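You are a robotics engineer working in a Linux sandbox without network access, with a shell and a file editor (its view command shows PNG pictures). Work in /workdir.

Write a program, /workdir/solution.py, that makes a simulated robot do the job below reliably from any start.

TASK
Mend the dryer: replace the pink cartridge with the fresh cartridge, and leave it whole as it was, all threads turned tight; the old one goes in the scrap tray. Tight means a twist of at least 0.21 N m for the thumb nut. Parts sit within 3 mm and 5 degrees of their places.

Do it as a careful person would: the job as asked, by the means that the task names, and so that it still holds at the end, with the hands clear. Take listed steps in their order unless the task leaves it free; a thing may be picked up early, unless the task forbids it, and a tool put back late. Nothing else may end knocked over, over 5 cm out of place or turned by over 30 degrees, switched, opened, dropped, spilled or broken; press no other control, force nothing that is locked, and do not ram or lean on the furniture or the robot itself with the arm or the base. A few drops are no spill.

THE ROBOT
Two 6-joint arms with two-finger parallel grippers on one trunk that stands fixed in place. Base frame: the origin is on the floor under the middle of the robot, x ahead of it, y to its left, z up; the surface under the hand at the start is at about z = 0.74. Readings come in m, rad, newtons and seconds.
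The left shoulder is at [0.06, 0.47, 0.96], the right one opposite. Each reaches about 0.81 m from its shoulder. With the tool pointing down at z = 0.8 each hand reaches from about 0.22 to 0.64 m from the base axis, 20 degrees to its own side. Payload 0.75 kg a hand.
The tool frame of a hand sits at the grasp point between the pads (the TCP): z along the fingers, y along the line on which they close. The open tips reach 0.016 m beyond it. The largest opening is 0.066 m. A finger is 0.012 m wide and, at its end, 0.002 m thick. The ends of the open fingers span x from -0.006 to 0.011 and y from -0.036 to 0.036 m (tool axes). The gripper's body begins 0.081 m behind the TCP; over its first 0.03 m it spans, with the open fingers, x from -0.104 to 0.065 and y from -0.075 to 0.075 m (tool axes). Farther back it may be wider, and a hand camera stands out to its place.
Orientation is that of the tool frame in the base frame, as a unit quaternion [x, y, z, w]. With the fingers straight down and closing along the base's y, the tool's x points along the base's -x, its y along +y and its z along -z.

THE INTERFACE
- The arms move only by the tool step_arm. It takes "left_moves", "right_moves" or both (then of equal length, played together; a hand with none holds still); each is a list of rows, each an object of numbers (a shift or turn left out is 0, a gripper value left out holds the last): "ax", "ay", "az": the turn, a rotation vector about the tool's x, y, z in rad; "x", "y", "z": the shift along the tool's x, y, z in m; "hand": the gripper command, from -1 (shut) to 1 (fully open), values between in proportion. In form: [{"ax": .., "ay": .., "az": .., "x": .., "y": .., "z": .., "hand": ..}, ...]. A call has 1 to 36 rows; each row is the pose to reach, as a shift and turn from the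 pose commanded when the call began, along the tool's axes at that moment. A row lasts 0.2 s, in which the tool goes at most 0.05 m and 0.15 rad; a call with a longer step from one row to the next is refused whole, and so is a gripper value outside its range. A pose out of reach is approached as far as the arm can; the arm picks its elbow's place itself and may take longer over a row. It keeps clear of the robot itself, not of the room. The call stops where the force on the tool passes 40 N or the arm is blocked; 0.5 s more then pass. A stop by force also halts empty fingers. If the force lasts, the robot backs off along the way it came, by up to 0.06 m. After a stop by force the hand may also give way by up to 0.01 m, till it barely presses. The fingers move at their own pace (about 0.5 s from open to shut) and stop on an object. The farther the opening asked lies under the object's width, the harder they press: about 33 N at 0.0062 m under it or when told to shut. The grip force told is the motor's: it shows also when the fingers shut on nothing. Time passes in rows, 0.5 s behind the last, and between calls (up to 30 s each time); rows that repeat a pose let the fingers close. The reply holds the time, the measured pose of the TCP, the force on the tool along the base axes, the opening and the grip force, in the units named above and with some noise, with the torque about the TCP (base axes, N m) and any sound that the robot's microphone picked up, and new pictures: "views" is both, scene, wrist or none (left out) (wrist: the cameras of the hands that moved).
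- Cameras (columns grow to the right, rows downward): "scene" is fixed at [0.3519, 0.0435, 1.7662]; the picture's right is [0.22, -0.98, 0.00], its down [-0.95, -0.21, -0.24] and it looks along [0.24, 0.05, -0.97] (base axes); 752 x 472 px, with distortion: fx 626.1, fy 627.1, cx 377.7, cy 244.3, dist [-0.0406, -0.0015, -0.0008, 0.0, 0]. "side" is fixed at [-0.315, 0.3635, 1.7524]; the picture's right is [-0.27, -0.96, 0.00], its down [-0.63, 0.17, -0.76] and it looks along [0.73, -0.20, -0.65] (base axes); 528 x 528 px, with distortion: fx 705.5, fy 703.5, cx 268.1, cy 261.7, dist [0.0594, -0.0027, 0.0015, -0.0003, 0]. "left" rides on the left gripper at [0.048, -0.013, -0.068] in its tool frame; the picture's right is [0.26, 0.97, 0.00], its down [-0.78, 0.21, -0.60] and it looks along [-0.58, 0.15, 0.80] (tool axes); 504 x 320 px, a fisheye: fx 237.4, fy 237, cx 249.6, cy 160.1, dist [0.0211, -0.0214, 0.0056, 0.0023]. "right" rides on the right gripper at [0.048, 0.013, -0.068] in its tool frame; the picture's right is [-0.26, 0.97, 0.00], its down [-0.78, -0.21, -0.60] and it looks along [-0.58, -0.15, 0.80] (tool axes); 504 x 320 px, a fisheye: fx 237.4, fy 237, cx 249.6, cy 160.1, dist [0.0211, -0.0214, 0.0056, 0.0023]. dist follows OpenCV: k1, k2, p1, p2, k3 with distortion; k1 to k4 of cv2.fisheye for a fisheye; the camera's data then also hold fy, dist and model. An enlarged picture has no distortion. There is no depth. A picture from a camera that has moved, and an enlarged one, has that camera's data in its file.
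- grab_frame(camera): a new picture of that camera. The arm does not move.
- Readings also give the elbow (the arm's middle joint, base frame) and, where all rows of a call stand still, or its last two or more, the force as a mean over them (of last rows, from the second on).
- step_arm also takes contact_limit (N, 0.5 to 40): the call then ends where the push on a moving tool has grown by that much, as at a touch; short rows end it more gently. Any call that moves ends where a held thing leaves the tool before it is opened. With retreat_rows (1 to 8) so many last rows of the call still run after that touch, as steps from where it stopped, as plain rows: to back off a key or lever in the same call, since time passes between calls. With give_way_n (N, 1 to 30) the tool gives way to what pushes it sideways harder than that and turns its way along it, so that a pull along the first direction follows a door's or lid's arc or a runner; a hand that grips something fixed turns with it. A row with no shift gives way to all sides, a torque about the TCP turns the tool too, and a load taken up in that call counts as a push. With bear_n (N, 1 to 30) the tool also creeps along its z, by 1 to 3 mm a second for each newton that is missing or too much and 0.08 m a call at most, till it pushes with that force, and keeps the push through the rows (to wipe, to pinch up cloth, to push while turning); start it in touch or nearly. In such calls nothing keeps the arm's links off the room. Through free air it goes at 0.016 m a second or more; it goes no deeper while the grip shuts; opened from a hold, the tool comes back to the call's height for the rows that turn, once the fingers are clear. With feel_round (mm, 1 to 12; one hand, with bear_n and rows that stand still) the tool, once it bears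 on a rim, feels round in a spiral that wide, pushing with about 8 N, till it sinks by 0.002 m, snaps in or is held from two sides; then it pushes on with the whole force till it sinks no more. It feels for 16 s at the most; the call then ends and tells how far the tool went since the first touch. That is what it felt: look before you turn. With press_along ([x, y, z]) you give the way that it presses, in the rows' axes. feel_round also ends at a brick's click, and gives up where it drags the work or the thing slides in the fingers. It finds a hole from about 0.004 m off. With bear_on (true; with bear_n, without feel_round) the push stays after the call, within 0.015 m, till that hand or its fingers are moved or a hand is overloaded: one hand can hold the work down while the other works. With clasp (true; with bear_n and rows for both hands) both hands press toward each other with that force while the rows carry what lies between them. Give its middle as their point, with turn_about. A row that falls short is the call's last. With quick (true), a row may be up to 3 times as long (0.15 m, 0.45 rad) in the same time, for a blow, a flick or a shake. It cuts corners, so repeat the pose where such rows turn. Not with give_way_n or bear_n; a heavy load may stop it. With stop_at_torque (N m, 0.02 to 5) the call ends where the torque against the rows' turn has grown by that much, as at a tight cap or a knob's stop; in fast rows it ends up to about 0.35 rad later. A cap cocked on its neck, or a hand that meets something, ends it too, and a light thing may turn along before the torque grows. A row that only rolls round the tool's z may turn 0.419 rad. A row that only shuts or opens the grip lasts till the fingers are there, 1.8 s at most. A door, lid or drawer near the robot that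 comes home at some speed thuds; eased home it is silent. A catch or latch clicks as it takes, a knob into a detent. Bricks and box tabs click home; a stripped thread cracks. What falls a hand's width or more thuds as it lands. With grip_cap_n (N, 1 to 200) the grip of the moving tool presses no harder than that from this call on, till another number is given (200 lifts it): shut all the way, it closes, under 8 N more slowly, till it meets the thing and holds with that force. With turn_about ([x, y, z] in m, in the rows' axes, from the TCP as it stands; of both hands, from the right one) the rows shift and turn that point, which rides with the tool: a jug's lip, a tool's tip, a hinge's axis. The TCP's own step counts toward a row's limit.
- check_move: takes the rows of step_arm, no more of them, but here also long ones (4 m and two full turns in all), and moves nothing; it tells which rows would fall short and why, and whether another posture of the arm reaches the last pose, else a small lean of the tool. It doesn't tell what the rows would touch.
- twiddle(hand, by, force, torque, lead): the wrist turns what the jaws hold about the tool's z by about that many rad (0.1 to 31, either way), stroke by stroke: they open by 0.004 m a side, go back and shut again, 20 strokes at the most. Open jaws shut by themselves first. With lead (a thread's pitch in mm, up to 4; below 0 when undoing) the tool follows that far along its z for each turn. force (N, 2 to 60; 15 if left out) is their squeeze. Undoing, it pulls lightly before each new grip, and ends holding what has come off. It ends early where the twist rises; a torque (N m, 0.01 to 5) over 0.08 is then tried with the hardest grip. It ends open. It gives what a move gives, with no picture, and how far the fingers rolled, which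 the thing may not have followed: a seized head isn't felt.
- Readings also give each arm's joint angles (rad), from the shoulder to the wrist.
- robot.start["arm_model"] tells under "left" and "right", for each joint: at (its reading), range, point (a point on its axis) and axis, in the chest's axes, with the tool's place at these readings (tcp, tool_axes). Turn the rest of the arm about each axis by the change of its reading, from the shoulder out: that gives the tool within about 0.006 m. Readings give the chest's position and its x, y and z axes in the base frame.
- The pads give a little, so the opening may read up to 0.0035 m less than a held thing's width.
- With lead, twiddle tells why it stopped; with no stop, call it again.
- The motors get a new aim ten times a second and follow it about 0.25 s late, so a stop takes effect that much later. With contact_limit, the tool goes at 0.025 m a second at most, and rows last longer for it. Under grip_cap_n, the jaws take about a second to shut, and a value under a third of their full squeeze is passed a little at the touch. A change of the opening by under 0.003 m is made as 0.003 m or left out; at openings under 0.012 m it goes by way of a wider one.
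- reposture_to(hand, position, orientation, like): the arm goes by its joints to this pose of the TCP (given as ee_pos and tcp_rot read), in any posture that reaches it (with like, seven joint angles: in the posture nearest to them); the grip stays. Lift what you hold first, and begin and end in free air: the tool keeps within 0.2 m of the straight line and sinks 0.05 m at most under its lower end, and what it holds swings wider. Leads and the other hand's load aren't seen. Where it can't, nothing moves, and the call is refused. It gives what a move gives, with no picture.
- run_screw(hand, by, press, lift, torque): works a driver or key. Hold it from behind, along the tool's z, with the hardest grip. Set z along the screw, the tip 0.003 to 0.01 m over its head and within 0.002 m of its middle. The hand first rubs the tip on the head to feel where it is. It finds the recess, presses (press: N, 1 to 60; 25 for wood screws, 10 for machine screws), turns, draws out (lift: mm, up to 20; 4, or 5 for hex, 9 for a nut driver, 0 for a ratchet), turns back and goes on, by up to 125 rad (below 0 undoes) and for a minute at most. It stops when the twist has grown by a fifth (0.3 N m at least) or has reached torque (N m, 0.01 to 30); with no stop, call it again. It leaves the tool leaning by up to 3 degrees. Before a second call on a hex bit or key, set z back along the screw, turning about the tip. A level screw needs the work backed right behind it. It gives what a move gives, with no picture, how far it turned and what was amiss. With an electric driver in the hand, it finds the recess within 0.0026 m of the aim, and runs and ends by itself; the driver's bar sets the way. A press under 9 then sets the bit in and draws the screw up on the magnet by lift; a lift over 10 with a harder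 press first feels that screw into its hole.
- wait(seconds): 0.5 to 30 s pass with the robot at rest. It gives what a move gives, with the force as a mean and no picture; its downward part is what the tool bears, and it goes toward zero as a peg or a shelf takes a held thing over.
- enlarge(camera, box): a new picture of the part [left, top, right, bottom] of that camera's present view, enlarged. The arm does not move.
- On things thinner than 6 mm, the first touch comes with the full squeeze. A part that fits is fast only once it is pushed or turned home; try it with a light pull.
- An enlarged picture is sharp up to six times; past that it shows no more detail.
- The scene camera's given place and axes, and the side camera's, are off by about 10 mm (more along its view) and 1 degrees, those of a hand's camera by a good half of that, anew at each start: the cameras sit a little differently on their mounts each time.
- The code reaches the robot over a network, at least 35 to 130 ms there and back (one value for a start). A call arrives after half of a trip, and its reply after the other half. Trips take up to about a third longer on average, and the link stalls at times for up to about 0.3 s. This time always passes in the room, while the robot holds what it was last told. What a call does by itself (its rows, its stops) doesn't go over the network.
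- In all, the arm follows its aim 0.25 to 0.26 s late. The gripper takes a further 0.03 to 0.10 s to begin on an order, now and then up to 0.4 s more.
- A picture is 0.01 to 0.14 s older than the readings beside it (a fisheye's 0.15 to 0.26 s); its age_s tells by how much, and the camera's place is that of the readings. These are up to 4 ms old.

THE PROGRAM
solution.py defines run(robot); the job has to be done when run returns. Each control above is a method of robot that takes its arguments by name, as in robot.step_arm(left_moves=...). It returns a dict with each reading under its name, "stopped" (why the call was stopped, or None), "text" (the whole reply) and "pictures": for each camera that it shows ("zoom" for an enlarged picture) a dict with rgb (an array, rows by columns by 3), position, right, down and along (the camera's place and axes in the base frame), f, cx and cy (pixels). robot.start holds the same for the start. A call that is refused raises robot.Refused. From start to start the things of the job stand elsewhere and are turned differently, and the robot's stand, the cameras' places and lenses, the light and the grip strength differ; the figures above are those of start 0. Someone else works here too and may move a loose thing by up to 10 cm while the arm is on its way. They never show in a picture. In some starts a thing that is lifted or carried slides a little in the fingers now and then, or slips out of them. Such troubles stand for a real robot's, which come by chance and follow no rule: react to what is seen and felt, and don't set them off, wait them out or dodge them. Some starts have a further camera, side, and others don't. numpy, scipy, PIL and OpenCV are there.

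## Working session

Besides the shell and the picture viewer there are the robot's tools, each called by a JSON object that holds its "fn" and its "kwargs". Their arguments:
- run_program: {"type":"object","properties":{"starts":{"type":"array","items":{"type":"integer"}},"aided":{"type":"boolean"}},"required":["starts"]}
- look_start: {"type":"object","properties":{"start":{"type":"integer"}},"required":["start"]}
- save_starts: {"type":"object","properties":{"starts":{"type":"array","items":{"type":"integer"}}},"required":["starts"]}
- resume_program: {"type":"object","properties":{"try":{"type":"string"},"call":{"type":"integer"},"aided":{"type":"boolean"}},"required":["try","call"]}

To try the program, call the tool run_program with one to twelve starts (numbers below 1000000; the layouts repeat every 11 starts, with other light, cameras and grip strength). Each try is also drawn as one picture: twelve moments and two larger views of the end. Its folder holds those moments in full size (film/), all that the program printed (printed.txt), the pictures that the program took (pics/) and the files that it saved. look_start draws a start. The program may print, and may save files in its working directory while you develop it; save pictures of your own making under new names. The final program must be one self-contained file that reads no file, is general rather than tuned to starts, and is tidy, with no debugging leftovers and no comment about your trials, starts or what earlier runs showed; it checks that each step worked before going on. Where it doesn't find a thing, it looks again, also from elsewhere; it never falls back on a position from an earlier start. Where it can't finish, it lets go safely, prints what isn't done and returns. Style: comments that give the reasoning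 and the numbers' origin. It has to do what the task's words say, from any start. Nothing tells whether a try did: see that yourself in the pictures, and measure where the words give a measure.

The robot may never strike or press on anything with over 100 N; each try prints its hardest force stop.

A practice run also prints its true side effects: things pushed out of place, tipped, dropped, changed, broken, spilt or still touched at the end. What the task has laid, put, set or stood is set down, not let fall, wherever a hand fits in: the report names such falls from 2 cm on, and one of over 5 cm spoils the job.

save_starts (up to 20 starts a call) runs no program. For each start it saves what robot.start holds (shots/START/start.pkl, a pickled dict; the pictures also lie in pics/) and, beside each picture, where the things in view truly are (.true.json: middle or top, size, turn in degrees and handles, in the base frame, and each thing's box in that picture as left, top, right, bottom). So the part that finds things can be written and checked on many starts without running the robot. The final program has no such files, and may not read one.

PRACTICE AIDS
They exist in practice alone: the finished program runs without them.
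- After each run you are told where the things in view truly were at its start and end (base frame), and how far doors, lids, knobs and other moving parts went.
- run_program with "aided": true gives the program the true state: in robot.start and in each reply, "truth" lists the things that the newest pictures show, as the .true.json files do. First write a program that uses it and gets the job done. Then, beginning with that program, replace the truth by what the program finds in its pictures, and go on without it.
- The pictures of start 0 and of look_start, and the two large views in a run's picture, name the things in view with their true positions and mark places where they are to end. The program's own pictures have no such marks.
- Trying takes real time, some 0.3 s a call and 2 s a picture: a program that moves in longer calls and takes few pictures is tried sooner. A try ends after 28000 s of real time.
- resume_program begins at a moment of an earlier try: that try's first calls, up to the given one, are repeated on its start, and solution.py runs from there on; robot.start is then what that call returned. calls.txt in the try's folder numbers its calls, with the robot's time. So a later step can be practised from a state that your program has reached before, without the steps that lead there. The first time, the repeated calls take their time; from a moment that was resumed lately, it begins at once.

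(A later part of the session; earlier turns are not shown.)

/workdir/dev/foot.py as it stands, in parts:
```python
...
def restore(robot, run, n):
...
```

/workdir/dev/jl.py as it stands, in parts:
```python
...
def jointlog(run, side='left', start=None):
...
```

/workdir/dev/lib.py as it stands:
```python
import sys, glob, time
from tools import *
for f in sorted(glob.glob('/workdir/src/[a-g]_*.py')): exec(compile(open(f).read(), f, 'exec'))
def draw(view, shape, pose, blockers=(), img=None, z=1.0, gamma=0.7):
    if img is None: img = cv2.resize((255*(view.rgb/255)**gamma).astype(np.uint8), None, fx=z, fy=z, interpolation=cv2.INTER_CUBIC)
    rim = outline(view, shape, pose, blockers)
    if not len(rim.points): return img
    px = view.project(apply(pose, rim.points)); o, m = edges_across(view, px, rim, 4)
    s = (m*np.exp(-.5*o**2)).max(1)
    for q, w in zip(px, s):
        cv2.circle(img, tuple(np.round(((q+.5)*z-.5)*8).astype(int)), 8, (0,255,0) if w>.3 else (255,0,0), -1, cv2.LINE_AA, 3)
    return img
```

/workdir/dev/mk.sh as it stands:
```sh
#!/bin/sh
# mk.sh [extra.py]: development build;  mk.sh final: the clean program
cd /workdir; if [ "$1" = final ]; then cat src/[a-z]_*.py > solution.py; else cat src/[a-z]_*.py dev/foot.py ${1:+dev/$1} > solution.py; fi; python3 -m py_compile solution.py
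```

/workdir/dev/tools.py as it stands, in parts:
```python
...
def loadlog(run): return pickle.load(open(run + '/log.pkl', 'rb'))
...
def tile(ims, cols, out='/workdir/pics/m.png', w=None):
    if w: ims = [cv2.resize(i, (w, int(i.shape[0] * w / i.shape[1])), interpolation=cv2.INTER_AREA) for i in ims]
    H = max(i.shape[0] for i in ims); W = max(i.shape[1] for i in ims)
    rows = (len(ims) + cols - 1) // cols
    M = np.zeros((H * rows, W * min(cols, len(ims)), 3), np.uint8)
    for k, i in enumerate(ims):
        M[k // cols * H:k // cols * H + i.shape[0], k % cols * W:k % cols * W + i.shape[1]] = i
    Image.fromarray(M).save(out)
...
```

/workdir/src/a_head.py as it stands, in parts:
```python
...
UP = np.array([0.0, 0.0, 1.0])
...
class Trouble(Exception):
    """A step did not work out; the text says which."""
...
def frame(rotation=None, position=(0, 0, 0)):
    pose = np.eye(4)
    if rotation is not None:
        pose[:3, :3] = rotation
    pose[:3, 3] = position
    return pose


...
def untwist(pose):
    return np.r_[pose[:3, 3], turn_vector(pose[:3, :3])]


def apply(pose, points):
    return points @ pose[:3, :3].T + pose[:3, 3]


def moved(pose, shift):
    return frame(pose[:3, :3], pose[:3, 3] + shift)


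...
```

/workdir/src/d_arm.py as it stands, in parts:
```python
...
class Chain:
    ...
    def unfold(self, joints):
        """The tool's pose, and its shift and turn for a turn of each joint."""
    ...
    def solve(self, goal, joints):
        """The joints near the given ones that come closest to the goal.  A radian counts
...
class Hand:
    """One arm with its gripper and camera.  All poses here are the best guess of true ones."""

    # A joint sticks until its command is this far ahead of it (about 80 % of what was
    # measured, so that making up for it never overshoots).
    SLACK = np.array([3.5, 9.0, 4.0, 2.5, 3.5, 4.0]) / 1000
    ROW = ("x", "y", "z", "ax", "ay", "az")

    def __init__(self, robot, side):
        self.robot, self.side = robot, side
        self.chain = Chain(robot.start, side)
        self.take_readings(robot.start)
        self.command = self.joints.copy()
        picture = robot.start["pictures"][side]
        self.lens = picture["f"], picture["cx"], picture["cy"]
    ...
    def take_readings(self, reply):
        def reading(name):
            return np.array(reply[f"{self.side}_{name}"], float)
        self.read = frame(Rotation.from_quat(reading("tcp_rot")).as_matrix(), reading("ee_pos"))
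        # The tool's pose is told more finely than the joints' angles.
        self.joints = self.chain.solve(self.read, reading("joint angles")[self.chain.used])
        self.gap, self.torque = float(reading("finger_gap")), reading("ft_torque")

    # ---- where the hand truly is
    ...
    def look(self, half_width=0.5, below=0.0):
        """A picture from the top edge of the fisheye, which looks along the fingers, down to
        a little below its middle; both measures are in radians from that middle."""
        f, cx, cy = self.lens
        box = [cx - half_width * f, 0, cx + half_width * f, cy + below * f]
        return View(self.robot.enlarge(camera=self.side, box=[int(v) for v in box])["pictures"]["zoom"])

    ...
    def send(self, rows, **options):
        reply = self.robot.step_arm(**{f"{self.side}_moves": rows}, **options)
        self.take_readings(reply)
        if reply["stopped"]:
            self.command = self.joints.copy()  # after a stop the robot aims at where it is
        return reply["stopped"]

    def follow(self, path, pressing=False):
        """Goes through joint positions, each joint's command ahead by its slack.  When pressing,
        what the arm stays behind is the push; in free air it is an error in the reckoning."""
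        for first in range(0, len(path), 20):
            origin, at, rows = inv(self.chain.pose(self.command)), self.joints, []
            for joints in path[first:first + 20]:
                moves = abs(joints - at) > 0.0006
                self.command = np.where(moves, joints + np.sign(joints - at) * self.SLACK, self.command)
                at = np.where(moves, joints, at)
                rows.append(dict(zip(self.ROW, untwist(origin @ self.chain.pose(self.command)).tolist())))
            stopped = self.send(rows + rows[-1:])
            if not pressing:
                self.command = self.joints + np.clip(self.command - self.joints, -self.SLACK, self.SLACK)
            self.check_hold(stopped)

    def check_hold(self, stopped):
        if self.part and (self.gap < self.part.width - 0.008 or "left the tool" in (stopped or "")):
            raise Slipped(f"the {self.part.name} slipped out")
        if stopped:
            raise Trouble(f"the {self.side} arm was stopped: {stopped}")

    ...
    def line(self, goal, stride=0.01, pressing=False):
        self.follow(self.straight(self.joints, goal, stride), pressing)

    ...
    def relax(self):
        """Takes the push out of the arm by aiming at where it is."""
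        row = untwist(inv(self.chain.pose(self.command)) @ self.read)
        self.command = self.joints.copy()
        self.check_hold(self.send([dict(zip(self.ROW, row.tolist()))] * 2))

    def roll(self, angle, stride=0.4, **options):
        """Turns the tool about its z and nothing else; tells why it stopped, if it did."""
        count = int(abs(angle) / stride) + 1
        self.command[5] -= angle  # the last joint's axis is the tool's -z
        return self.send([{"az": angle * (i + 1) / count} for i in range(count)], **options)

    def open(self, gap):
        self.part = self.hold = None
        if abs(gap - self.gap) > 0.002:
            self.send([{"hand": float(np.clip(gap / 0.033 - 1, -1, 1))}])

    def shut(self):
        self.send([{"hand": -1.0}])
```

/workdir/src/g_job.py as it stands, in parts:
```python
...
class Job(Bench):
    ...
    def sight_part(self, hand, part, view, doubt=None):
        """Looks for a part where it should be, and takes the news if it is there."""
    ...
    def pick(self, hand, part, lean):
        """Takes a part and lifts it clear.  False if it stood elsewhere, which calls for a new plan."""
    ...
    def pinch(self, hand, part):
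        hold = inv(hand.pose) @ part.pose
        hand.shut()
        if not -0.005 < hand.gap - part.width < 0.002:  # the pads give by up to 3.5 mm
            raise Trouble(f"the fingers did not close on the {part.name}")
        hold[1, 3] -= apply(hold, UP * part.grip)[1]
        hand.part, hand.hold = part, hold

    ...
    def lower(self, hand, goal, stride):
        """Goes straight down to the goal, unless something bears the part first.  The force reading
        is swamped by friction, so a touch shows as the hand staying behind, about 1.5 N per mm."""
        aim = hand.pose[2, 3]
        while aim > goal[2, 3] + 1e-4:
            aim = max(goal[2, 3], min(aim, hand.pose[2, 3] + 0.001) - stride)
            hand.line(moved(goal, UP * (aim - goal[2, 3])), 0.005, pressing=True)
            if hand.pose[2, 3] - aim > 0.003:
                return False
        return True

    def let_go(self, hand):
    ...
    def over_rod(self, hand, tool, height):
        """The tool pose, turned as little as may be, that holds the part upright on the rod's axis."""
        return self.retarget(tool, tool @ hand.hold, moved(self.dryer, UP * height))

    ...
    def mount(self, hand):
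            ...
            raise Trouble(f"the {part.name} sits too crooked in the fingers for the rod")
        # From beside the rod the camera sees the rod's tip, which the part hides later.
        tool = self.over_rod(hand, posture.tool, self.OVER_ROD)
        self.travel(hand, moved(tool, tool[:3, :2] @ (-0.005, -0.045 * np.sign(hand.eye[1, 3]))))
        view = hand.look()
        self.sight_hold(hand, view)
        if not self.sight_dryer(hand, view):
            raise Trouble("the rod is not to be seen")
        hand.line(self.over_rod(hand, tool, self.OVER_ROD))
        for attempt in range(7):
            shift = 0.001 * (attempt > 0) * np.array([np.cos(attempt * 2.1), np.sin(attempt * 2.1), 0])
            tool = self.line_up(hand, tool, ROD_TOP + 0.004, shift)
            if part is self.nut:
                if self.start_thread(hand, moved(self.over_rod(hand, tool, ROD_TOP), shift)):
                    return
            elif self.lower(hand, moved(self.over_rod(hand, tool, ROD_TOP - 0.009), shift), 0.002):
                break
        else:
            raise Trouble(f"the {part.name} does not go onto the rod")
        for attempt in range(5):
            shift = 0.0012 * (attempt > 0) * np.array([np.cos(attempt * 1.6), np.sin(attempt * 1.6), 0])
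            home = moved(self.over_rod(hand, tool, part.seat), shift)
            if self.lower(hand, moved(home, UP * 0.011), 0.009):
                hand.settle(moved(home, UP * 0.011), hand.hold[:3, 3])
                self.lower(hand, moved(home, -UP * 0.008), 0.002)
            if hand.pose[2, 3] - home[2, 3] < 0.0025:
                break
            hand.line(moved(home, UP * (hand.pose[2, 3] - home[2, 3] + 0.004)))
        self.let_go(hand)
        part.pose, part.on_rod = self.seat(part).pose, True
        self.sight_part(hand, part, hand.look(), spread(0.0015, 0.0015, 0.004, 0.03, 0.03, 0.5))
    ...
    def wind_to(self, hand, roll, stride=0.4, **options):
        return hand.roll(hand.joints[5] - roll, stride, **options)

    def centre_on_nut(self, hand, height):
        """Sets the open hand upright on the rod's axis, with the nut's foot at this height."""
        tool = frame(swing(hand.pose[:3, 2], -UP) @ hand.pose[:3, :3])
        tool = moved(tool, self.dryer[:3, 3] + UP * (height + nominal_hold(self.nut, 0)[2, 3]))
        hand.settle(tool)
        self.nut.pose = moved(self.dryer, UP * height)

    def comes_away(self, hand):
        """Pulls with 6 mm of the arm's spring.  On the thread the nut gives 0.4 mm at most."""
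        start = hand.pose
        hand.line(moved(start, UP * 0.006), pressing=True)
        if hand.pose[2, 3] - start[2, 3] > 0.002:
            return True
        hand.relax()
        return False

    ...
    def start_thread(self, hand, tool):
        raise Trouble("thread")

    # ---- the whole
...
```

```bash
cd /workdir/dev && cat > m.py <<'E'
from tools import *
import sys
ims=[cv2.imread('/workdir/runs/%s/dbg/%03d.jpg'%(sys.argv[1],int(n)))[...,::-1] for n in sys.argv[2:]]
tile(ims,min(3,len(ims)) if len(ims)!=4 else 2)
E
python3 m.py 012_start3 12 81 93 380 388 393; grep -n "fit" ../runs/012_start3/out.txt | grep -E "\[(12|81|93|380|388|393)\]"
```

```text
11:      [12] fit base 0.67 [ 0.8 -0.3 -0.3  0.3]
13:      [12] fit nut 0.66 [-0.6 -0.2 -0.1  0.5]
24:      [81] fit nut 0.62 [ 0.2 -0.3 -0.5  0.9]
30:      [93] fit nut 0.66 [-0.3 -0.7  0.2  0.4]
201:      [380] fit nut 0.65 [0.5 0.4 0.7 0.7]
203:      [388] fit nut 0.64 [ 0.3 -2.6  1.2  0.1]
205:      [393] fit nut 0.51 [ 0.   3.3 -1.6  2.9]
```

View /workdir/pics/m.png

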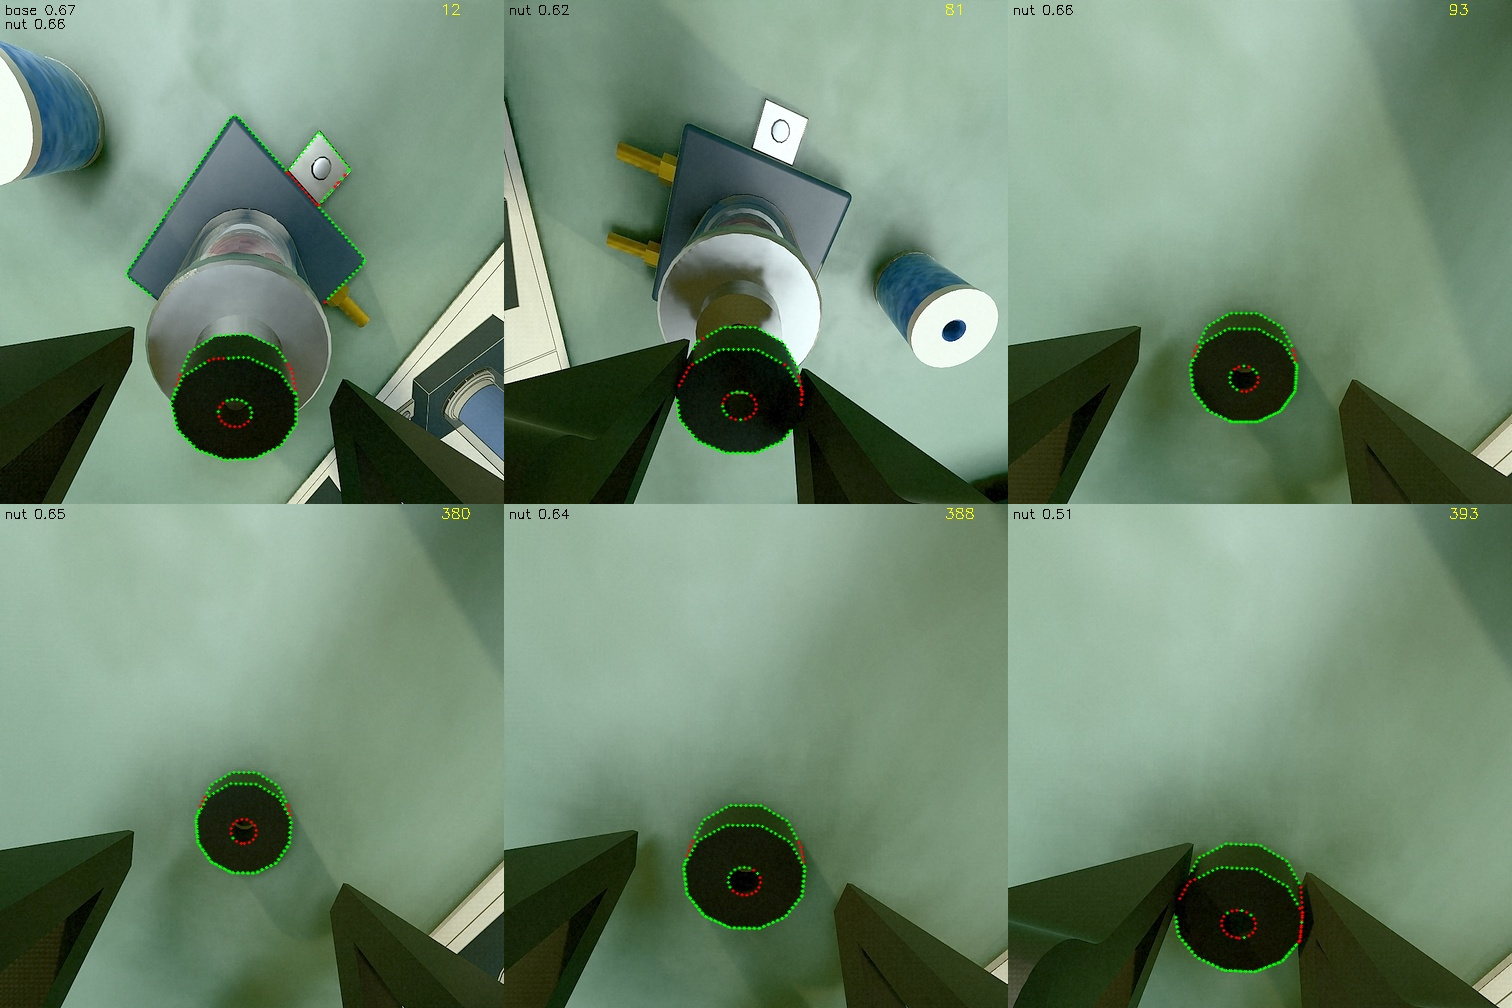

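```bash
cd /workdir/dev && cat > t19.py <<'E'
from jl import *
np.set_printoptions(precision=1,suppress=True,linewidth=200)
log=loadlog('/workdir/runs/'+sys.argv[1]); 
def rd(r): return frame(Rotation.from_quat(r['left_tcp_rot']).as_matrix(), r['left_ee_pos'])
eye=apply(inv(rd(log[0]['rep'])),np.array(log[0]['rep']['pictures']['left']['position']))
o=[]
for a,b in zip(log,log[1:]):
    if b['name']=='enlarge' and b['kw']['camera']=='left':
        p=b['rep']['pictures']['zoom']; d=(np.array(p['position'])-apply(rd(a['rep']),eye))*1e3; o.append(d)
        if norm(d)>.7 or b['n']==388: print(b['n'],d,p.get('age_s'),b['rep'].get('clock'),a['rep']['clock'])
print(np.std(o,0),len(o), list(p), b['rep'].keys(), [e['rep']['text'] for e in log if e['n']==388])
C,out=jointlog(sys.argv[1])
for x in out:
    if 379<=x['n']<=394: print(x['n'],x['P'][:3,3]*1e3, x['cmd'][:3,3]*1e3, x['rep']['clock'])
E
python3 t19.py 012_start3
```

```text
Traceback (most recent call last):
  File "/workdir/dev/t19.py", line 9, in <module>
    p=b['rep']['pictures']['zoom']; d=(np.array(p['position'])-apply(rd(a['rep']),eye))*1e3; o.append(d)
                                                                     ~~^^^^^^^^^^
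  File "/workdir/dev/t19.py", line 4, in rd
    def rd(r): return frame(Rotation.from_quat(r['left_tcp_rot']).as_matrix(), r['left_ee_pos'])
                                               ~^^^^^^^^^^^^^^^^
KeyError: 'left_tcp_rot'
```

```bash
cd /workdir/dev && sed -i "s/if b\['name'\]=='enlarge' and/if a['name']=='step_arm' and b['name']=='enlarge' and/" t19.py; python3 t19.py 012_start3
```

```text
81 [ 0.5  0.9 -0.2] 0.203 None 127.8
168 [-0.6  0.5 -0.1] 0.201 None 251.1
358 [-0.1  0.7 -0.2] 0.203 None 462.5
388 [ 0.   0.1 -0.3] 0.21 None 494.9
[0.2 0.2 0.2] 54 ['position', 'right', 'down', 'along', 'f', 'cx', 'cy', 'age_s'] dict_keys(['stopped', 'text', '1.61 times; it has an f, cx and cy of its own', 'pictures']) ['1.61 times; it has an f, cx and cy of its own']
379 [605.4 275.1 800.6] [599.7 272.9 798.8] 487.2
381 [599.1 277.2 775.2] [594.3 276.  773.7] 488.7
382 [597.8 278.3 775.2] [600.2 278.2 787.4] 489.7
383 [600.5 276.8 778.7] [603.5 276.  793.4] 490.7
384 [600.4 276.8 779.5] [603.5 276.1 794.4] 491.6
385 [602.2 275.3 780. ] [604.4 275.8 796. ] 492.6
386 [601.6 277.1 781.8] [605.5 276.3 799.2] 493.6
387 [604.  275.4 764.9] [601.9 276.4 765.5] 494.9
389 [600.8 276.3 759.6] [597.3 278.4 757.3] 496.3
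390 [600.  276.9 756.7] [597.7 278.9 755.3] 497.3
391 [601.7 280.8 756.4] [597.7 278.9 755.3] 498.8
392 [597.7 281.1 766.3] [601.9 277.6 785.8] 500.2
394 [598.6 280.5 774.8] [601.1 277.9 792.5] 501.4
```

```bash
cd /workdir && python3 - <<'E'
import re
def sub(p,a,b):
    s=open(p).read(); assert s.count(a)==1,(p,a,s.count(a)); open(p,'w').write(s.replace(a,b))
p='src/d_arm.py'
sub(p,'''    # A joint sticks until its command is this far ahead of it (about 80 % of what was
    # measured, so that making up for it never overshoots).
    SLACK = np.array([3.5, 9.0, 4.0, 2.5, 3.5, 4.0]) / 1000
''','')
sub(p,'''        self.read = frame(Rotation.from_quat(reading("tcp_rot")).as_matrix(), reading("ee_pos"))
        # The tool's pose is told more finely than the joints' angles.
        self.joints = self.chain.solve(self.read, reading("joint angles")[self.chain.used])
        self.gap, self.torque = float(reading("finger_gap")), reading("ft_torque")
''','''        # The joints' angles are rounded to 1 mrad; the position, told to 0.1 mm, refines them.
        joints = reading("joint angles")[self.chain.used]
        pose, slopes = self.chain.unfold(joints)
        self.joints = joints + np.linalg.pinv(slopes[:3]) @ (reading("ee_pos") - pose[:3, 3])
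        self.read = self.chain.pose(self.joints)
        self.gap, self.torque = float(reading("finger_gap")), reading("ft_torque")

    def slack(self):
        """A joint sticks until its command is this far ahead of it (measured by moving each one
        to and fro).  The shoulder's friction grows with the arm's weight on it, so with the reach."""
        reach = norm((self.read[:3, 3] - self.chain.shoulder)[:2])
        return np.array([4.5, 26 * reach, 2.5, 1.0, 1.0, 4.5]) / 1000
''')
sub(p,'''        f, cx, cy = self.lens
''','''        self.take_readings(self.robot.wait(seconds=0.5))  # the picture is up to 0.26 s old
        f, cx, cy = self.lens
''')
sub(p,'''        """Goes through joint positions, each joint's command ahead by its slack.  When pressing,
        what the arm stays behind is the push; in free air it is an error in the reckoning."""
        for first in range(0, len(path), 20):
            origin, at, rows = inv(self.chain.pose(self.command)), self.joints, []
            for joints in path[first:first + 20]:
                moves = abs(joints - at) > 0.0006
                self.command = np.where(moves, joints + np.sign(joints - at) * self.SLACK, self.command)
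                at = np.where(moves, joints, at)
                rows.append(dict(zip(self.ROW, untwist(origin @ self.chain.pose(self.command)).tolist())))
            stopped = self.send(rows + rows[-1:])
            if not pressing:
                self.command = self.joints + np.clip(self.command - self.joints, -self.SLACK, self.SLACK)
            self.check_hold(stopped)
''','''        """Goes through joint positions, each joint's command ahead by its slack.  When pressing,
        what the arm has stayed behind is a push to be kept; in free air it is sag, and is written off."""
        for first in range(0, len(path), 20):
            slack = self.slack()
            if not pressing:
                self.command = self.joints + np.clip(self.command - self.joints, -slack, slack)
            origin, at, rows = inv(self.chain.pose(self.command)), self.joints, []
            for joints in path[first:first + 20]:
                moves = abs(joints - at) > 0.001  # the encoders count in steps of 1.5 mrad
                self.command = np.where(moves, joints + np.sign(joints - at) * slack, self.command)
                at = np.where(moves, joints, at)
                rows.append(dict(zip(self.ROW, untwist(origin @ self.chain.pose(self.command)).tolist())))
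            self.check_hold(self.send(rows + rows[-1:]))
''')
p='src/g_job.py'
sub(p,'''        aim = hand.pose[2, 3]
        while aim > goal[2, 3] + 1e-4:
            aim = max(goal[2, 3], min(aim, hand.pose[2, 3] + 0.001) - stride)
            hand.line(moved(goal, UP * (aim - goal[2, 3])), 0.005, pressing=True)
            if hand.pose[2, 3] - aim > 0.003:
                return False
        return True
''','''        push = 0.0
        while (height := hand.pose[2, 3] - goal[2, 3]) > 0.001:
            step = np.clip(height, 0.0015, stride)
            hand.line(moved(goal, UP * (height - step - push)), 0.005, pressing=push > 0)
            short = step - (height - hand.pose[2, 3] + goal[2, 3])
            push = push + short if short > 0.4 * step else 0.0
            if push > 0.004:
                return False
        return True
''')
sub(p,"            if self.lower(hand, moved(home, UP * 0.011), 0.009):","            if self.lower(hand, moved(home, UP * 0.011), 0.008):")
sub(p,'''        hand.line(moved(start, UP * 0.006), pressing=True)''','''        hand.line(moved(start, UP * 0.006))''')
sub(p,'''        raise Trouble("thread")
''','''        """Rests the nut on the rod's tip, gives it one stroke and pulls; tells whether it holds."""
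        if self.lower(hand, moved(tool, -UP * 0.007), 0.0015):
            raise Trouble("the nut passes the rod by")
        hand.check_hold(self.wind_to(hand, -self.ROLL, 0.25))
        hand.relax()
        return not self.comes_away(hand)
''')
sub(p,'''        hand.line(self.over_rod(hand, tool, self.OVER_ROD))
        for attempt in range(7):
''','''        hand.line(self.over_rod(hand, tool, self.OVER_ROD))
        for attempt in range(7):
            if part is self.nut:
                hand.line(self.over_rod(hand, hand.pose, self.OVER_ROD))
                hand.check_hold(self.wind_to(hand, self.ROLL))
                tool = hand.pose
''')
E
cat > dev/e9.py <<'E'

def main(robot):
    j = restore(robot, '012_start3', 377); h = j.left
    j.bring_nut = None
    j.pick(h, j.nut, 0); j.mount(h)
    height = (h.pose @ h.hold)[2, 3] - j.dryer[2, 3]; print('height', height)
    def tq(): return np.mean([h.take_readings(robot.wait(seconds=.5)) or h.torque[2] for _ in range(2)])
    for k in range(12):
        h.open(j.nut.width + .012); h.check_hold(j.wind_to(h, j.ROLL))
        j.nut.pose, j.nut.on_rod = moved(j.dryer, UP * height), True
        j.sight_part(h, j.nut, h.look()); 
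        j.centre_on_nut(h, height); j.pinch(h, j.nut)
        s = j.wind_to(h, -j.ROLL, .25, stop_at_torque=.2); print('stroke', k, s, h.joints[5], h.torque, (h.command - h.joints)[5])
        if s: break
        height -= j.PITCH * j.ROLL / np.pi
    h.open(j.nut.width + .012); h.check_hold(j.wind_to(h, 1.5)); j.centre_on_nut(h, j.nut.seat); j.pinch(h, j.nut)
    for k in range(40):
        h.roll(.04); print('step', k, '%.3f lag %.3f tq %.3f' % (h.joints[5], (h.command - h.joints)[5], tq()))
E
dev/mk.sh e9.py
```

```text
(no output)
```

{"fn": "resume_program", "kwargs": {"try": "012_start3", "call": 377}}

```text
start 3: the program ran to its end; ended at 767 s after 231 calls; force stops 0; side effects: dryer nut is still touched; picture: runs/017_start3/film.png
truly, at the start (base frame, m): fresh cartridge middle [0.384, 0.252, 0.777], turned -173.0 degrees; clear jacket middle [0.45, 0.334, 0.809], turned -45.0 degrees; dryer lid middle [0.45, 0.334, 0.862], turned -45.0 degrees; thumb nut middle [0.45, 0.334, 0.884], turned -45.0 degrees; pink cartridge middle [0.45, 0.334, 0.808], turned -45.0 degrees; gel tray top [0.346, 0.027, 0.744], turned -31.0 degrees; leaflet middle [0.581, 0.511, 0.873], turned -30.0 degrees
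truly, at the end (base frame, m): fresh cartridge middle [0.451, 0.334, 0.808], turned -160.0 degrees; clear jacket middle [0.451, 0.334, 0.809], turned -51.0 degrees; dryer lid middle [0.45, 0.335, 0.862], turned -51.0 degrees; thumb nut middle [0.45, 0.334, 0.884], turned 175.0 degrees; pink cartridge middle [0.35, 0.031, 0.781], turned -83.0 degrees; gel tray top [0.346, 0.027, 0.744], turned -31.0 degrees; leaflet middle [0.581, 0.511, 0.873], turned -30.0 degrees; scrap tray middle [0.346, 0.027, 0.757], turned -31.0 degrees
step 35 0.110 lag -0.028 tq 0.440
step 36 0.073 lag -0.031 tq 0.485
step 37 0.037 lag -0.035 tq 0.475
step 38 -0.003 lag -0.035 tq 0.455
step 39 -0.040 lag -0.038 tq 0.335
cpu 11
```

```bash
cd /workdir && grep -v "fit " runs/017_start3/out.txt | cut -c1-210
```

```text
[1 t483] pick L nut 0
    [5] sight_part -> True nut [152.8 -56.4  -0. ] tilt 0.1 err [-1.1  0.6 -1.1  1.3  1.   1.9] 
    [12] sight_part -> True nut [153.1 -56.4  -0.1] tilt 0.1 err [-1.3  0.6 -1.   1.3  1.3  1.9] 
    [23] sight_hold -> None pinch [-0.5  0.2 12.5] tilt [ 0.2 -0. ] gap 30.8 
[23 t506] mount L
    [26] sight_hold -> None pinch [-0.5  0.2 12.7] tilt [ 0.3 -0. ] gap 30.8 
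    [26] sight_dryer -> True err [-1.98 -0.04 -1.1   1.08  0.53  2.03] 
    [35] sight_hold -> None pinch [-0.4  0.2 12.6] tilt [ 0.1 -0.1] gap 30.8 
    [35] sight_dryer -> True err [-2.77  0.32 -1.76  0.81  0.97  1.81] 
    [41] sight_hold -> None pinch [-0.4  0.2 12.6] tilt [ 0.1 -0.1] gap 30.8 
    [41] sight_dryer -> True err [-2.78  0.84 -2.01  0.62  0.89  1.81] 
    [41] line_up -> [448.  333.7 908.7] foot [  0.5   0.1 149.6] tilt [-0.3  0.2] 
[41 t528] start_thread L [448.  333.7 904.7]
    [50] lower -> False foot [  0.2   0.4 141.6] tilt [-0.3  0.1] 
    [54] comes_away -> False foot [ -0.1   0.6 140.3] tilt [-0.3  0.3] 
height 0.14029090592305027
    [58] sight_dryer -> True err [-2.93  1.05 -2.12  0.46  0.92  1.87] 
    [58] sight_part -> True nut [ -0.3   0.4 141.3] tilt 0.0 err [-2.7  0.8 -2.1  0.5  1.   1.9] 
stroke 0 None -2.6760002011451154 [-0.14  0.11  0.13] -0.016999607489195157
    [64] sight_dryer -> True err [-2.73  0.87 -2.03  0.48  1.    1.81] 
    [64] sight_part -> True nut [  0.    0.2 140.4] tilt 0.1 err [-2.5  0.5 -2.   0.6  1.1  1.8] 
stroke 1 None -2.6829998664361776 [-0.4  -0.12  0.12] -0.015999877330517
    [70] sight_dryer -> True err [-2.36  0.59 -2.13  0.54  1.1   1.84] 
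    [70] sight_part -> True nut [  0.1   0.2 139.3] tilt 0.1 err [-2.3  0.4 -2.1  0.6  1.1  1.8] 
stroke 2 None -2.696999727277386 [-0.13 -0.14  0.08] -0.006392861704161756
    [79] sight_dryer -> True err [-2.13  0.67 -2.07  0.58  1.06  1.83] 
    [79] sight_part -> True nut [  0.1   0.2 138.3] tilt 0.0 err [-2.2  0.6 -2.1  0.6  1.1  1.8] 
stroke 3 None -2.6969997358843214 [-0.16 -0.27  0.09] -0.00904817112746148
    [88] sight_dryer -> True err [-2.25  0.93 -1.99  0.64  1.11  1.84] 
    [88] sight_part -> True nut [  0.    0.3 137.1] tilt 0.0 err [-2.2  0.7 -2.   0.7  1.1  1.8] 
stroke 4 None -2.6879999455358914 [-0.16 -0.14  0.09] -0.013233130311866681
    [95] sight_dryer -> True err [-2.24  0.89 -1.7   0.63  1.1   1.82] 
    [95] sight_part -> True nut [ -0.1   0.3 135.9] tilt 0.1 err [-2.3  0.8 -1.7  0.6  1.   1.8] 
stroke 5 None -2.683999691951195 [-0.13  0.07  0.18] -0.017233443320132213
    [102] sight_dryer -> True err [-2.36  0.8  -1.74  0.47  0.98  1.81] 
    [102] sight_part -> True nut [ -0.2   0.5 134.9] tilt 0.1 err [-2.4  0.6 -1.8  0.4  0.9  1.8] 
   [106] STOP stopped in row 4 (left hand): the torque grew by the amount asked; the commanded pose is now the measured one
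stroke 6 stopped in row 4 (left hand): the torque grew by the amount asked; the commanded pose is now the measured one 1.9599997269005809 [ 0.02  0.26 -0.41] 0.0
step 0 1.497 lag -0.015 tq 0.210
step 1 1.464 lag -0.022 tq 0.245
step 2 1.419 lag -0.017 tq 0.275
step 3 1.384 lag -0.022 tq 0.275
step 4 1.347 lag -0.025 tq 0.265
step 5 1.297 lag -0.015 tq 0.245
step 6 1.267 lag -0.025 tq 0.305
step 7 1.227 lag -0.025 tq 0.325
step 8 1.190 lag -0.028 tq 0.325
step 9 1.143 lag -0.021 tq 0.305
step 10 1.107 lag -0.025 tq 0.310
step 11 1.065 lag -0.023 tq 0.325
step 12 1.030 lag -0.028 tq 0.345
step 13 0.984 lag -0.022 tq 0.355
step 14 0.949 lag -0.027 tq 0.415
step 15 0.909 lag -0.027 tq 0.360
step 16 0.867 lag -0.025 tq 0.385
step 17 0.829 lag -0.027 tq 0.410
step 18 0.789 lag -0.027 tq 0.390
step 19 0.750 lag -0.028 tq 0.395
step 20 0.712 lag -0.030 tq 0.440
step 21 0.674 lag -0.032 tq 0.430
step 22 0.630 lag -0.028 tq 0.445
step 23 0.590 lag -0.028 tq 0.415
step 24 0.555 lag -0.033 tq 0.405
step 25 0.520 lag -0.038 tq 0.480
step 26 0.476 lag -0.034 tq 0.430
step 27 0.436 lag -0.034 tq 0.400
step 28 0.394 lag -0.032 tq 0.425
step 29 0.346 lag -0.024 tq 0.345
step 30 0.312 lag -0.030 tq 0.475
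step 31 0.272 lag -0.030 tq 0.415
step 32 0.229 lag -0.027 tq 0.375
step 33 0.187 lag -0.025 tq 0.420
step 34 0.145 lag -0.023 tq 0.420
step 35 0.110 lag -0.028 tq 0.440
step 36 0.073 lag -0.031 tq 0.485
step 37 0.037 lag -0.035 tq 0.475
step 38 -0.003 lag -0.035 tq 0.455
step 39 -0.040 lag -0.038 tq 0.335
cpu 11
```

```bash
cd /workdir && sed -n '478,490p' runs/017_start3/calls.txt; cat > dev/e10.py <<'E'

def main(robot):
    st = pickle.load(open('/workdir/runs/012_start3/state_377.pkl', 'rb'))
    j = restore(robot, '012_start3', 377); h = j.left; h.command = h.joints.copy()
    def yaw():
        r = robot.grab_frame(camera='left'); t = r['truth']; t = t['things'] if isinstance(t, dict) else t
        return {x['name'].split()[-1]: x.get('yaw') for x in t if x['name'] in ('thumb nut', 'dryer lid')}
    def tq(): return np.mean([h.take_readings(robot.wait(seconds=.5)) or h.torque[2] for _ in range(2)])
    print(yaw(), h.joints[5], h.gap)
    for k in range(24):
        h.roll(.1); print('step', k, '%.0f lag %.3f tq %.3f gap %.1f' % (np.degrees(h.joints[5]), (h.command - h.joints)[5], tq(), h.gap * 1e3), yaw())
    for k in range(24):
        h.roll(-.1); print('back', k, '%.0f lag %.3f tq %.3f gap %.1f' % (np.degrees(h.joints[5]), (h.command - h.joints)[5], tq(), h.gap * 1e3), yaw())
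    r = robot.twiddle(hand='left', by=2.0, force=30, torque=.3, lead=1.25); print(r['text']); print(yaw())
E
dev/mk.sh e10.py
```

```text
478 641.4 s wait
479 641.4 s enlarge
480 642.9 s step_arm
481 643.9 s step_arm
482 645.4 s step_arm
483 647.3 s step_arm
484 648.2 s step_arm
485 649.2 s step_arm
486 650.1 s step_arm
487 651.1 s step_arm
488 652.1 s step_arm
489 652.8 s step_arm
490 653.9 s wait
```

{"fn": "resume_program", "kwargs": {"try": "017_start3", "call": 488, "aided": true}}

```text
start 3: the program ran to its end; ended at 797 s after 196 calls; force stops 0; side effects: dryer nut is still touched; picture: runs/018_start3/film.png
truly, at the start (base frame, m): fresh cartridge middle [0.384, 0.252, 0.777], turned -173.0 degrees; clear jacket middle [0.45, 0.334, 0.809], turned -45.0 degrees; dryer lid middle [0.45, 0.334, 0.862], turned -45.0 degrees; thumb nut middle [0.45, 0.334, 0.884], turned -45.0 degrees; pink cartridge middle [0.45, 0.334, 0.808], turned -45.0 degrees; gel tray top [0.346, 0.027, 0.744], turned -31.0 degrees; leaflet middle [0.581, 0.511, 0.873], turned -30.0 degrees
truly, at the end (base frame, m): fresh cartridge middle [0.451, 0.334, 0.808], turned -160.0 degrees; clear jacket middle [0.451, 0.334, 0.809], turned -48.0 degrees; dryer lid middle [0.45, 0.335, 0.862], turned -47.0 degrees; thumb nut middle [0.45, 0.334, 0.884], turned 161.0 degrees; pink cartridge middle [0.35, 0.031, 0.781], turned -83.0 degrees; gel tray top [0.346, 0.027, 0.744], turned -31.0 degrees; leaflet middle [0.581, 0.511, 0.873], turned -30.0 degrees; scrap tray middle [0.346, 0.027, 0.757], turned -31.0 degrees
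chest axes: [[1.0, 0.0, 0.0], [0.0, 1.0, 0.0], [0.0, 0.0, 1.0]]
fingers rolled: 0.0
strokes: 0
stopped: the jaws are shut, and hold nothing
{'lid': -47.0, 'nut': 161.0}
cpu 3
```

```bash
cd /workdir && cat runs/018_start3/out.txt | cut -c1-260
```

```text
{'lid': -42.0, 'nut': -130.0} 1.5109998995959697 0.03
step 0 82 lag -0.027 tq 0.245 gap 30.0 {'lid': -42.0, 'nut': -132.0}
step 1 77 lag -0.035 tq 0.305 gap 30.0 {'lid': -42.0, 'nut': -136.0}
step 2 71 lag -0.035 tq 0.315 gap 30.0 {'lid': -42.0, 'nut': -141.0}
step 3 66 lag -0.036 tq 0.295 gap 30.0 {'lid': -42.0, 'nut': -146.0}
step 4 60 lag -0.038 tq 0.320 gap 30.0 {'lid': -42.0, 'nut': -151.0}
step 5 54 lag -0.035 tq 0.370 gap 30.0 {'lid': -43.0, 'nut': -156.0}
step 6 49 lag -0.041 tq 0.415 gap 30.0 {'lid': -43.0, 'nut': -160.0}
step 7 43 lag -0.036 tq 0.405 gap 30.0 {'lid': -43.0, 'nut': -165.0}
step 8 37 lag -0.040 tq 0.440 gap 30.0 {'lid': -44.0, 'nut': -170.0}
step 9 32 lag -0.042 tq 0.475 gap 30.0 {'lid': -44.0, 'nut': -174.0}
step 10 25 lag -0.034 tq 0.380 gap 30.4 {'lid': -44.0, 'nut': -175.0}
step 11 20 lag -0.042 tq 0.485 gap 30.0 {'lid': -45.0, 'nut': -176.0}
step 12 14 lag -0.037 tq 0.435 gap 29.6 {'lid': -45.0, 'nut': -176.0}
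step 13 9 lag -0.046 tq 0.450 gap 29.6 {'lid': -45.0, 'nut': -177.0}
step 14 3 lag -0.041 tq 0.475 gap 29.3 {'lid': -45.0, 'nut': -179.0}
step 15 -3 lag -0.044 tq 0.565 gap 29.3 {'lid': -46.0, 'nut': 176.0}
step 16 -8 lag -0.049 tq 0.560 gap 29.3 {'lid': -46.0, 'nut': 171.0}
step 17 -13 lag -0.057 tq 0.590 gap 29.3 {'lid': -47.0, 'nut': 166.0}
step 18 -19 lag -0.049 tq 0.540 gap 29.3 {'lid': -47.0, 'nut': 162.0}
step 19 -26 lag -0.033 tq 0.405 gap 29.3 {'lid': -47.0, 'nut': 162.0}
step 20 -32 lag -0.037 tq 0.460 gap 29.3 {'lid': -47.0, 'nut': 161.0}
step 21 -37 lag -0.040 tq 0.475 gap 28.9 {'lid': -48.0, 'nut': 160.0}
step 22 -43 lag -0.047 tq 0.560 gap 28.5 {'lid': -48.0, 'nut': 160.0}
step 23 -48 lag -0.056 tq 0.705 gap 28.1 {'lid': -48.0, 'nut': 157.0}
back 0 -46 lag 0.010 tq -0.290 gap 27.4 {'lid': -48.0, 'nut': 157.0}
back 1 -40 lag 0.011 tq -0.385 gap 26.6 {'lid': -48.0, 'nut': 157.0}
back 2 -35 lag 0.024 tq -0.560 gap 25.8 {'lid': -48.0, 'nut': 158.0}
back 3 -29 lag 0.010 tq -0.360 gap 24.7 {'lid': -48.0, 'nut': 159.0}
back 4 -23 lag 0.007 tq -0.360 gap 23.2 {'lid': -47.0, 'nut': 159.0}
back 5 -17 lag 0.011 tq -0.395 gap 21.7 {'lid': -47.0, 'nut': 159.0}
back 6 -11 lag 0.001 tq -0.165 gap 19.8 {'lid': -47.0, 'nut': 160.0}
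back 7 -6 lag 0.007 tq -0.215 gap 17.5 {'lid': -47.0, 'nut': 160.0}
back 8 1 lag -0.005 tq -0.180 gap 15.6 {'lid': -47.0, 'nut': 160.0}
back 9 7 lag -0.006 tq -0.020 gap 10.6 {'lid': -47.0, 'nut': 160.0}
back 10 12 lag -0.007 tq -0.005 gap 8.0 {'lid': -47.0, 'nut': 160.0}
back 11 18 lag -0.008 tq -0.055 gap 6.5 {'lid': -47.0, 'nut': 160.0}
   [147] STOP stopped in row 1 (left hand): the held thing left the tool; the commanded pose is now the measured one
back 12 24 lag 0.000 tq 0.040 gap 0.0 {'lid': -47.0, 'nut': 161.0}
back 13 30 lag 0.004 tq -0.080 gap 0.0 {'lid': -47.0, 'nut': 161.0}
back 14 35 lag 0.006 tq -0.040 gap 0.0 {'lid': -47.0, 'nut': 161.0}
back 15 41 lag 0.001 tq -0.055 gap 0.0 {'lid': -47.0, 'nut': 161.0}
back 16 46 lag 0.014 tq -0.160 gap 0.0 {'lid': -47.0, 'nut': 161.0}
back 17 52 lag 0.013 tq -0.080 gap 0.0 {'lid': -47.0, 'nut': 161.0}
back 18 58 lag 0.006 tq -0.105 gap 0.0 {'lid': -47.0, 'nut': 161.0}
back 19 64 lag 0.012 tq -0.105 gap 0.0 {'lid': -47.0, 'nut': 161.0}
back 20 69 lag 0.011 tq -0.140 gap 0.0 {'lid': -47.0, 'nut': 161.0}
back 21 75 lag 0.015 tq -0.140 gap 0.0 {'lid': -47.0, 'nut': 161.0}
back 22 81 lag 0.017 tq -0.110 gap 0.0 {'lid': -47.0, 'nut': 161.0}
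back 23 86 lag 0.018 tq -0.085 gap 0.0 {'lid': -47.0, 'nut': 161.0}
   [195] STOP the jaws are shut, and hold nothing
clock: 796.8
left_ee_pos: [0.4266, 0.326, 0.8948]
left_tcp_rot: [-0.547, 0.836, 0.02, -0.027]
left_ft_force: [-4.7, -0.1, 0.5]
left_mean force: [-4.64, -0.61, 0.03]
left_ft_torque: [-0.04, -0.12, -0.12]
left_finger_gap: 0.0
left_gripper_force: 23.9
left_joint angles: [0.365, 0.281, 0.0, 1.768, 0.023, 1.159, 1.511]
left_elbow: [0.191, 0.4201, 1.2322]
right_ee_pos: [0.3228, -0.3252, 1.0669]
right_tcp_rot: [-0.25, 0.968, -0.005, -0.001]
right_ft_force: [0.7, -0.1, -0.5]
right_mean force: [-0.01, -0.06, -0.08]
right_ft_torque: [0.0, 0.01, 0.02]
right_finger_gap: 0.0661
right_gripper_force: 0.1
right_joint angles: [0.51, -0.194, 0.0, 1.761, -0.009, 1.578, 0.002]
right_elbow: [0.0611, -0.4701, 1.266]
chest position: [0.0001, -0.0001, 0.9601]
chest axes: [[1.0, 0.0, 0.0], [0.0, 1.0, 0.0], [0.0, 0.0, 1.0]]
fingers rolled: 0.0
strokes: 0
stopped: the jaws are shut, and hold nothing
{'lid': -47.0, 'nut': 161.0}
cpu 3
```

```bash
cd /workdir
cat > dev/e10.py <<'E'

def main(robot):
    j = restore(robot, '012_start3', 377); h = j.left; h.command = h.joints.copy()
    def yaw():
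        r = robot.grab_frame(camera='left'); t = r['truth']; t = t['things'] if isinstance(t, dict) else t
        return {x['name'].split()[-1]: x.get('yaw') for x in t if x['name'] in ('thumb nut', 'dryer lid')}
    print(yaw(), h.joints[5], h.gap)
    for T in (.1, .15, .21, .25, .3):
        h.open(.043); j.wind_to(h, 1.5); h.shut()
        s = h.roll(1.05, .03, stop_at_torque=T); print(T, '%.0f' % np.degrees(h.joints[5]), h.torque, h.gap, yaw())
    h.open(.043); j.wind_to(h, 1.5); h.shut()
    r = robot.twiddle(hand='left', by=2.0, force=30, torque=.35, lead=1.25); print(r['text'][-200:]); print(yaw())
E
dev/mk.sh e10.py
```

```text
(no output)
```

{"fn": "resume_program", "kwargs": {"try": "017_start3", "call": 488, "aided": true}}

```text
start 3: the program ran to its end; ended at 694 s after 32 calls; force stops 0; side effects: none; picture: runs/019_start3/film.png
truly, at the start (base frame, m): fresh cartridge middle [0.384, 0.252, 0.777], turned -173.0 degrees; clear jacket middle [0.45, 0.334, 0.809], turned -45.0 degrees; dryer lid middle [0.45, 0.334, 0.862], turned -45.0 degrees; thumb nut middle [0.45, 0.334, 0.884], turned -45.0 degrees; pink cartridge middle [0.45, 0.334, 0.808], turned -45.0 degrees; gel tray top [0.346, 0.027, 0.744], turned -31.0 degrees; leaflet middle [0.581, 0.511, 0.873], turned -30.0 degrees
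truly, at the end (base frame, m): fresh cartridge middle [0.451, 0.334, 0.808], turned -160.0 degrees; clear jacket middle [0.451, 0.334, 0.809], turned -46.0 degrees; dryer lid middle [0.45, 0.335, 0.862], turned -42.0 degrees; thumb nut middle [0.45, 0.334, 0.884], turned -162.0 degrees; pink cartridge middle [0.35, 0.031, 0.781], turned -83.0 degrees; gel tray top [0.346, 0.027, 0.744], turned -31.0 degrees; leaflet middle [0.581, 0.511, 0.873], turned -30.0 degrees; scrap tray middle [0.346, 0.027, 0.757], turned -31.0 degrees
chest axes: [[1.0, 0.0, 0.0], [0.0, 1.0, 0.0], [0.0, 0.0, 1.0]]
fingers rolled: 0.209
strokes: 2
stopped: the twist at the wrist rose to the torque asked for
{'lid': -42.0, 'nut': -162.0}
cpu 1
```

```bash
cd /workdir && cat runs/019_start3/out.txt | cut -c1-260
```

```text
{'lid': -42.0, 'nut': -130.0} 1.5109998995959697 0.03
   [6] STOP stopped in row 3 (left hand): the torque grew by the amount asked; the commanded pose is now the measured one
0.1 83 [-0.04 -0.48 -0.09] 0.03 {'lid': -42.0, 'nut': -130.0}
   [11] STOP stopped in row 3 (left hand): the torque grew by the amount asked; the commanded pose is now the measured one
0.15 84 [-0.2  -0.48 -0.38] 0.03 {'lid': -42.0, 'nut': -131.0}
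   [16] STOP stopped in row 3 (left hand): the torque grew by the amount asked; the commanded pose is now the measured one
0.21 84 [-0.07 -0.52 -0.21] 0.03 {'lid': -42.0, 'nut': -132.0}
   [21] STOP stopped in row 4 (left hand): the torque grew by the amount asked; the commanded pose is now the measured one
0.25 82 [-0.01 -0.46 -0.05] 0.03 {'lid': -42.0, 'nut': -134.0}
   [26] STOP stopped in row 15 (left hand): the torque grew by the amount asked; the commanded pose is now the measured one
0.3 65 [-0.17 -0.26 -0.45] 0.03 {'lid': -42.0, 'nut': -145.0}
   [31] STOP the twist at the wrist rose to the torque asked for
]
chest position: [-0.0003, -0.0001, 0.96]
chest axes: [[1.0, 0.0, 0.0], [0.0, 1.0, 0.0], [0.0, 0.0, 1.0]]
fingers rolled: 0.209
strokes: 2
stopped: the twist at the wrist rose to the torque asked for
{'lid': -42.0, 'nut': -162.0}
cpu 1
```

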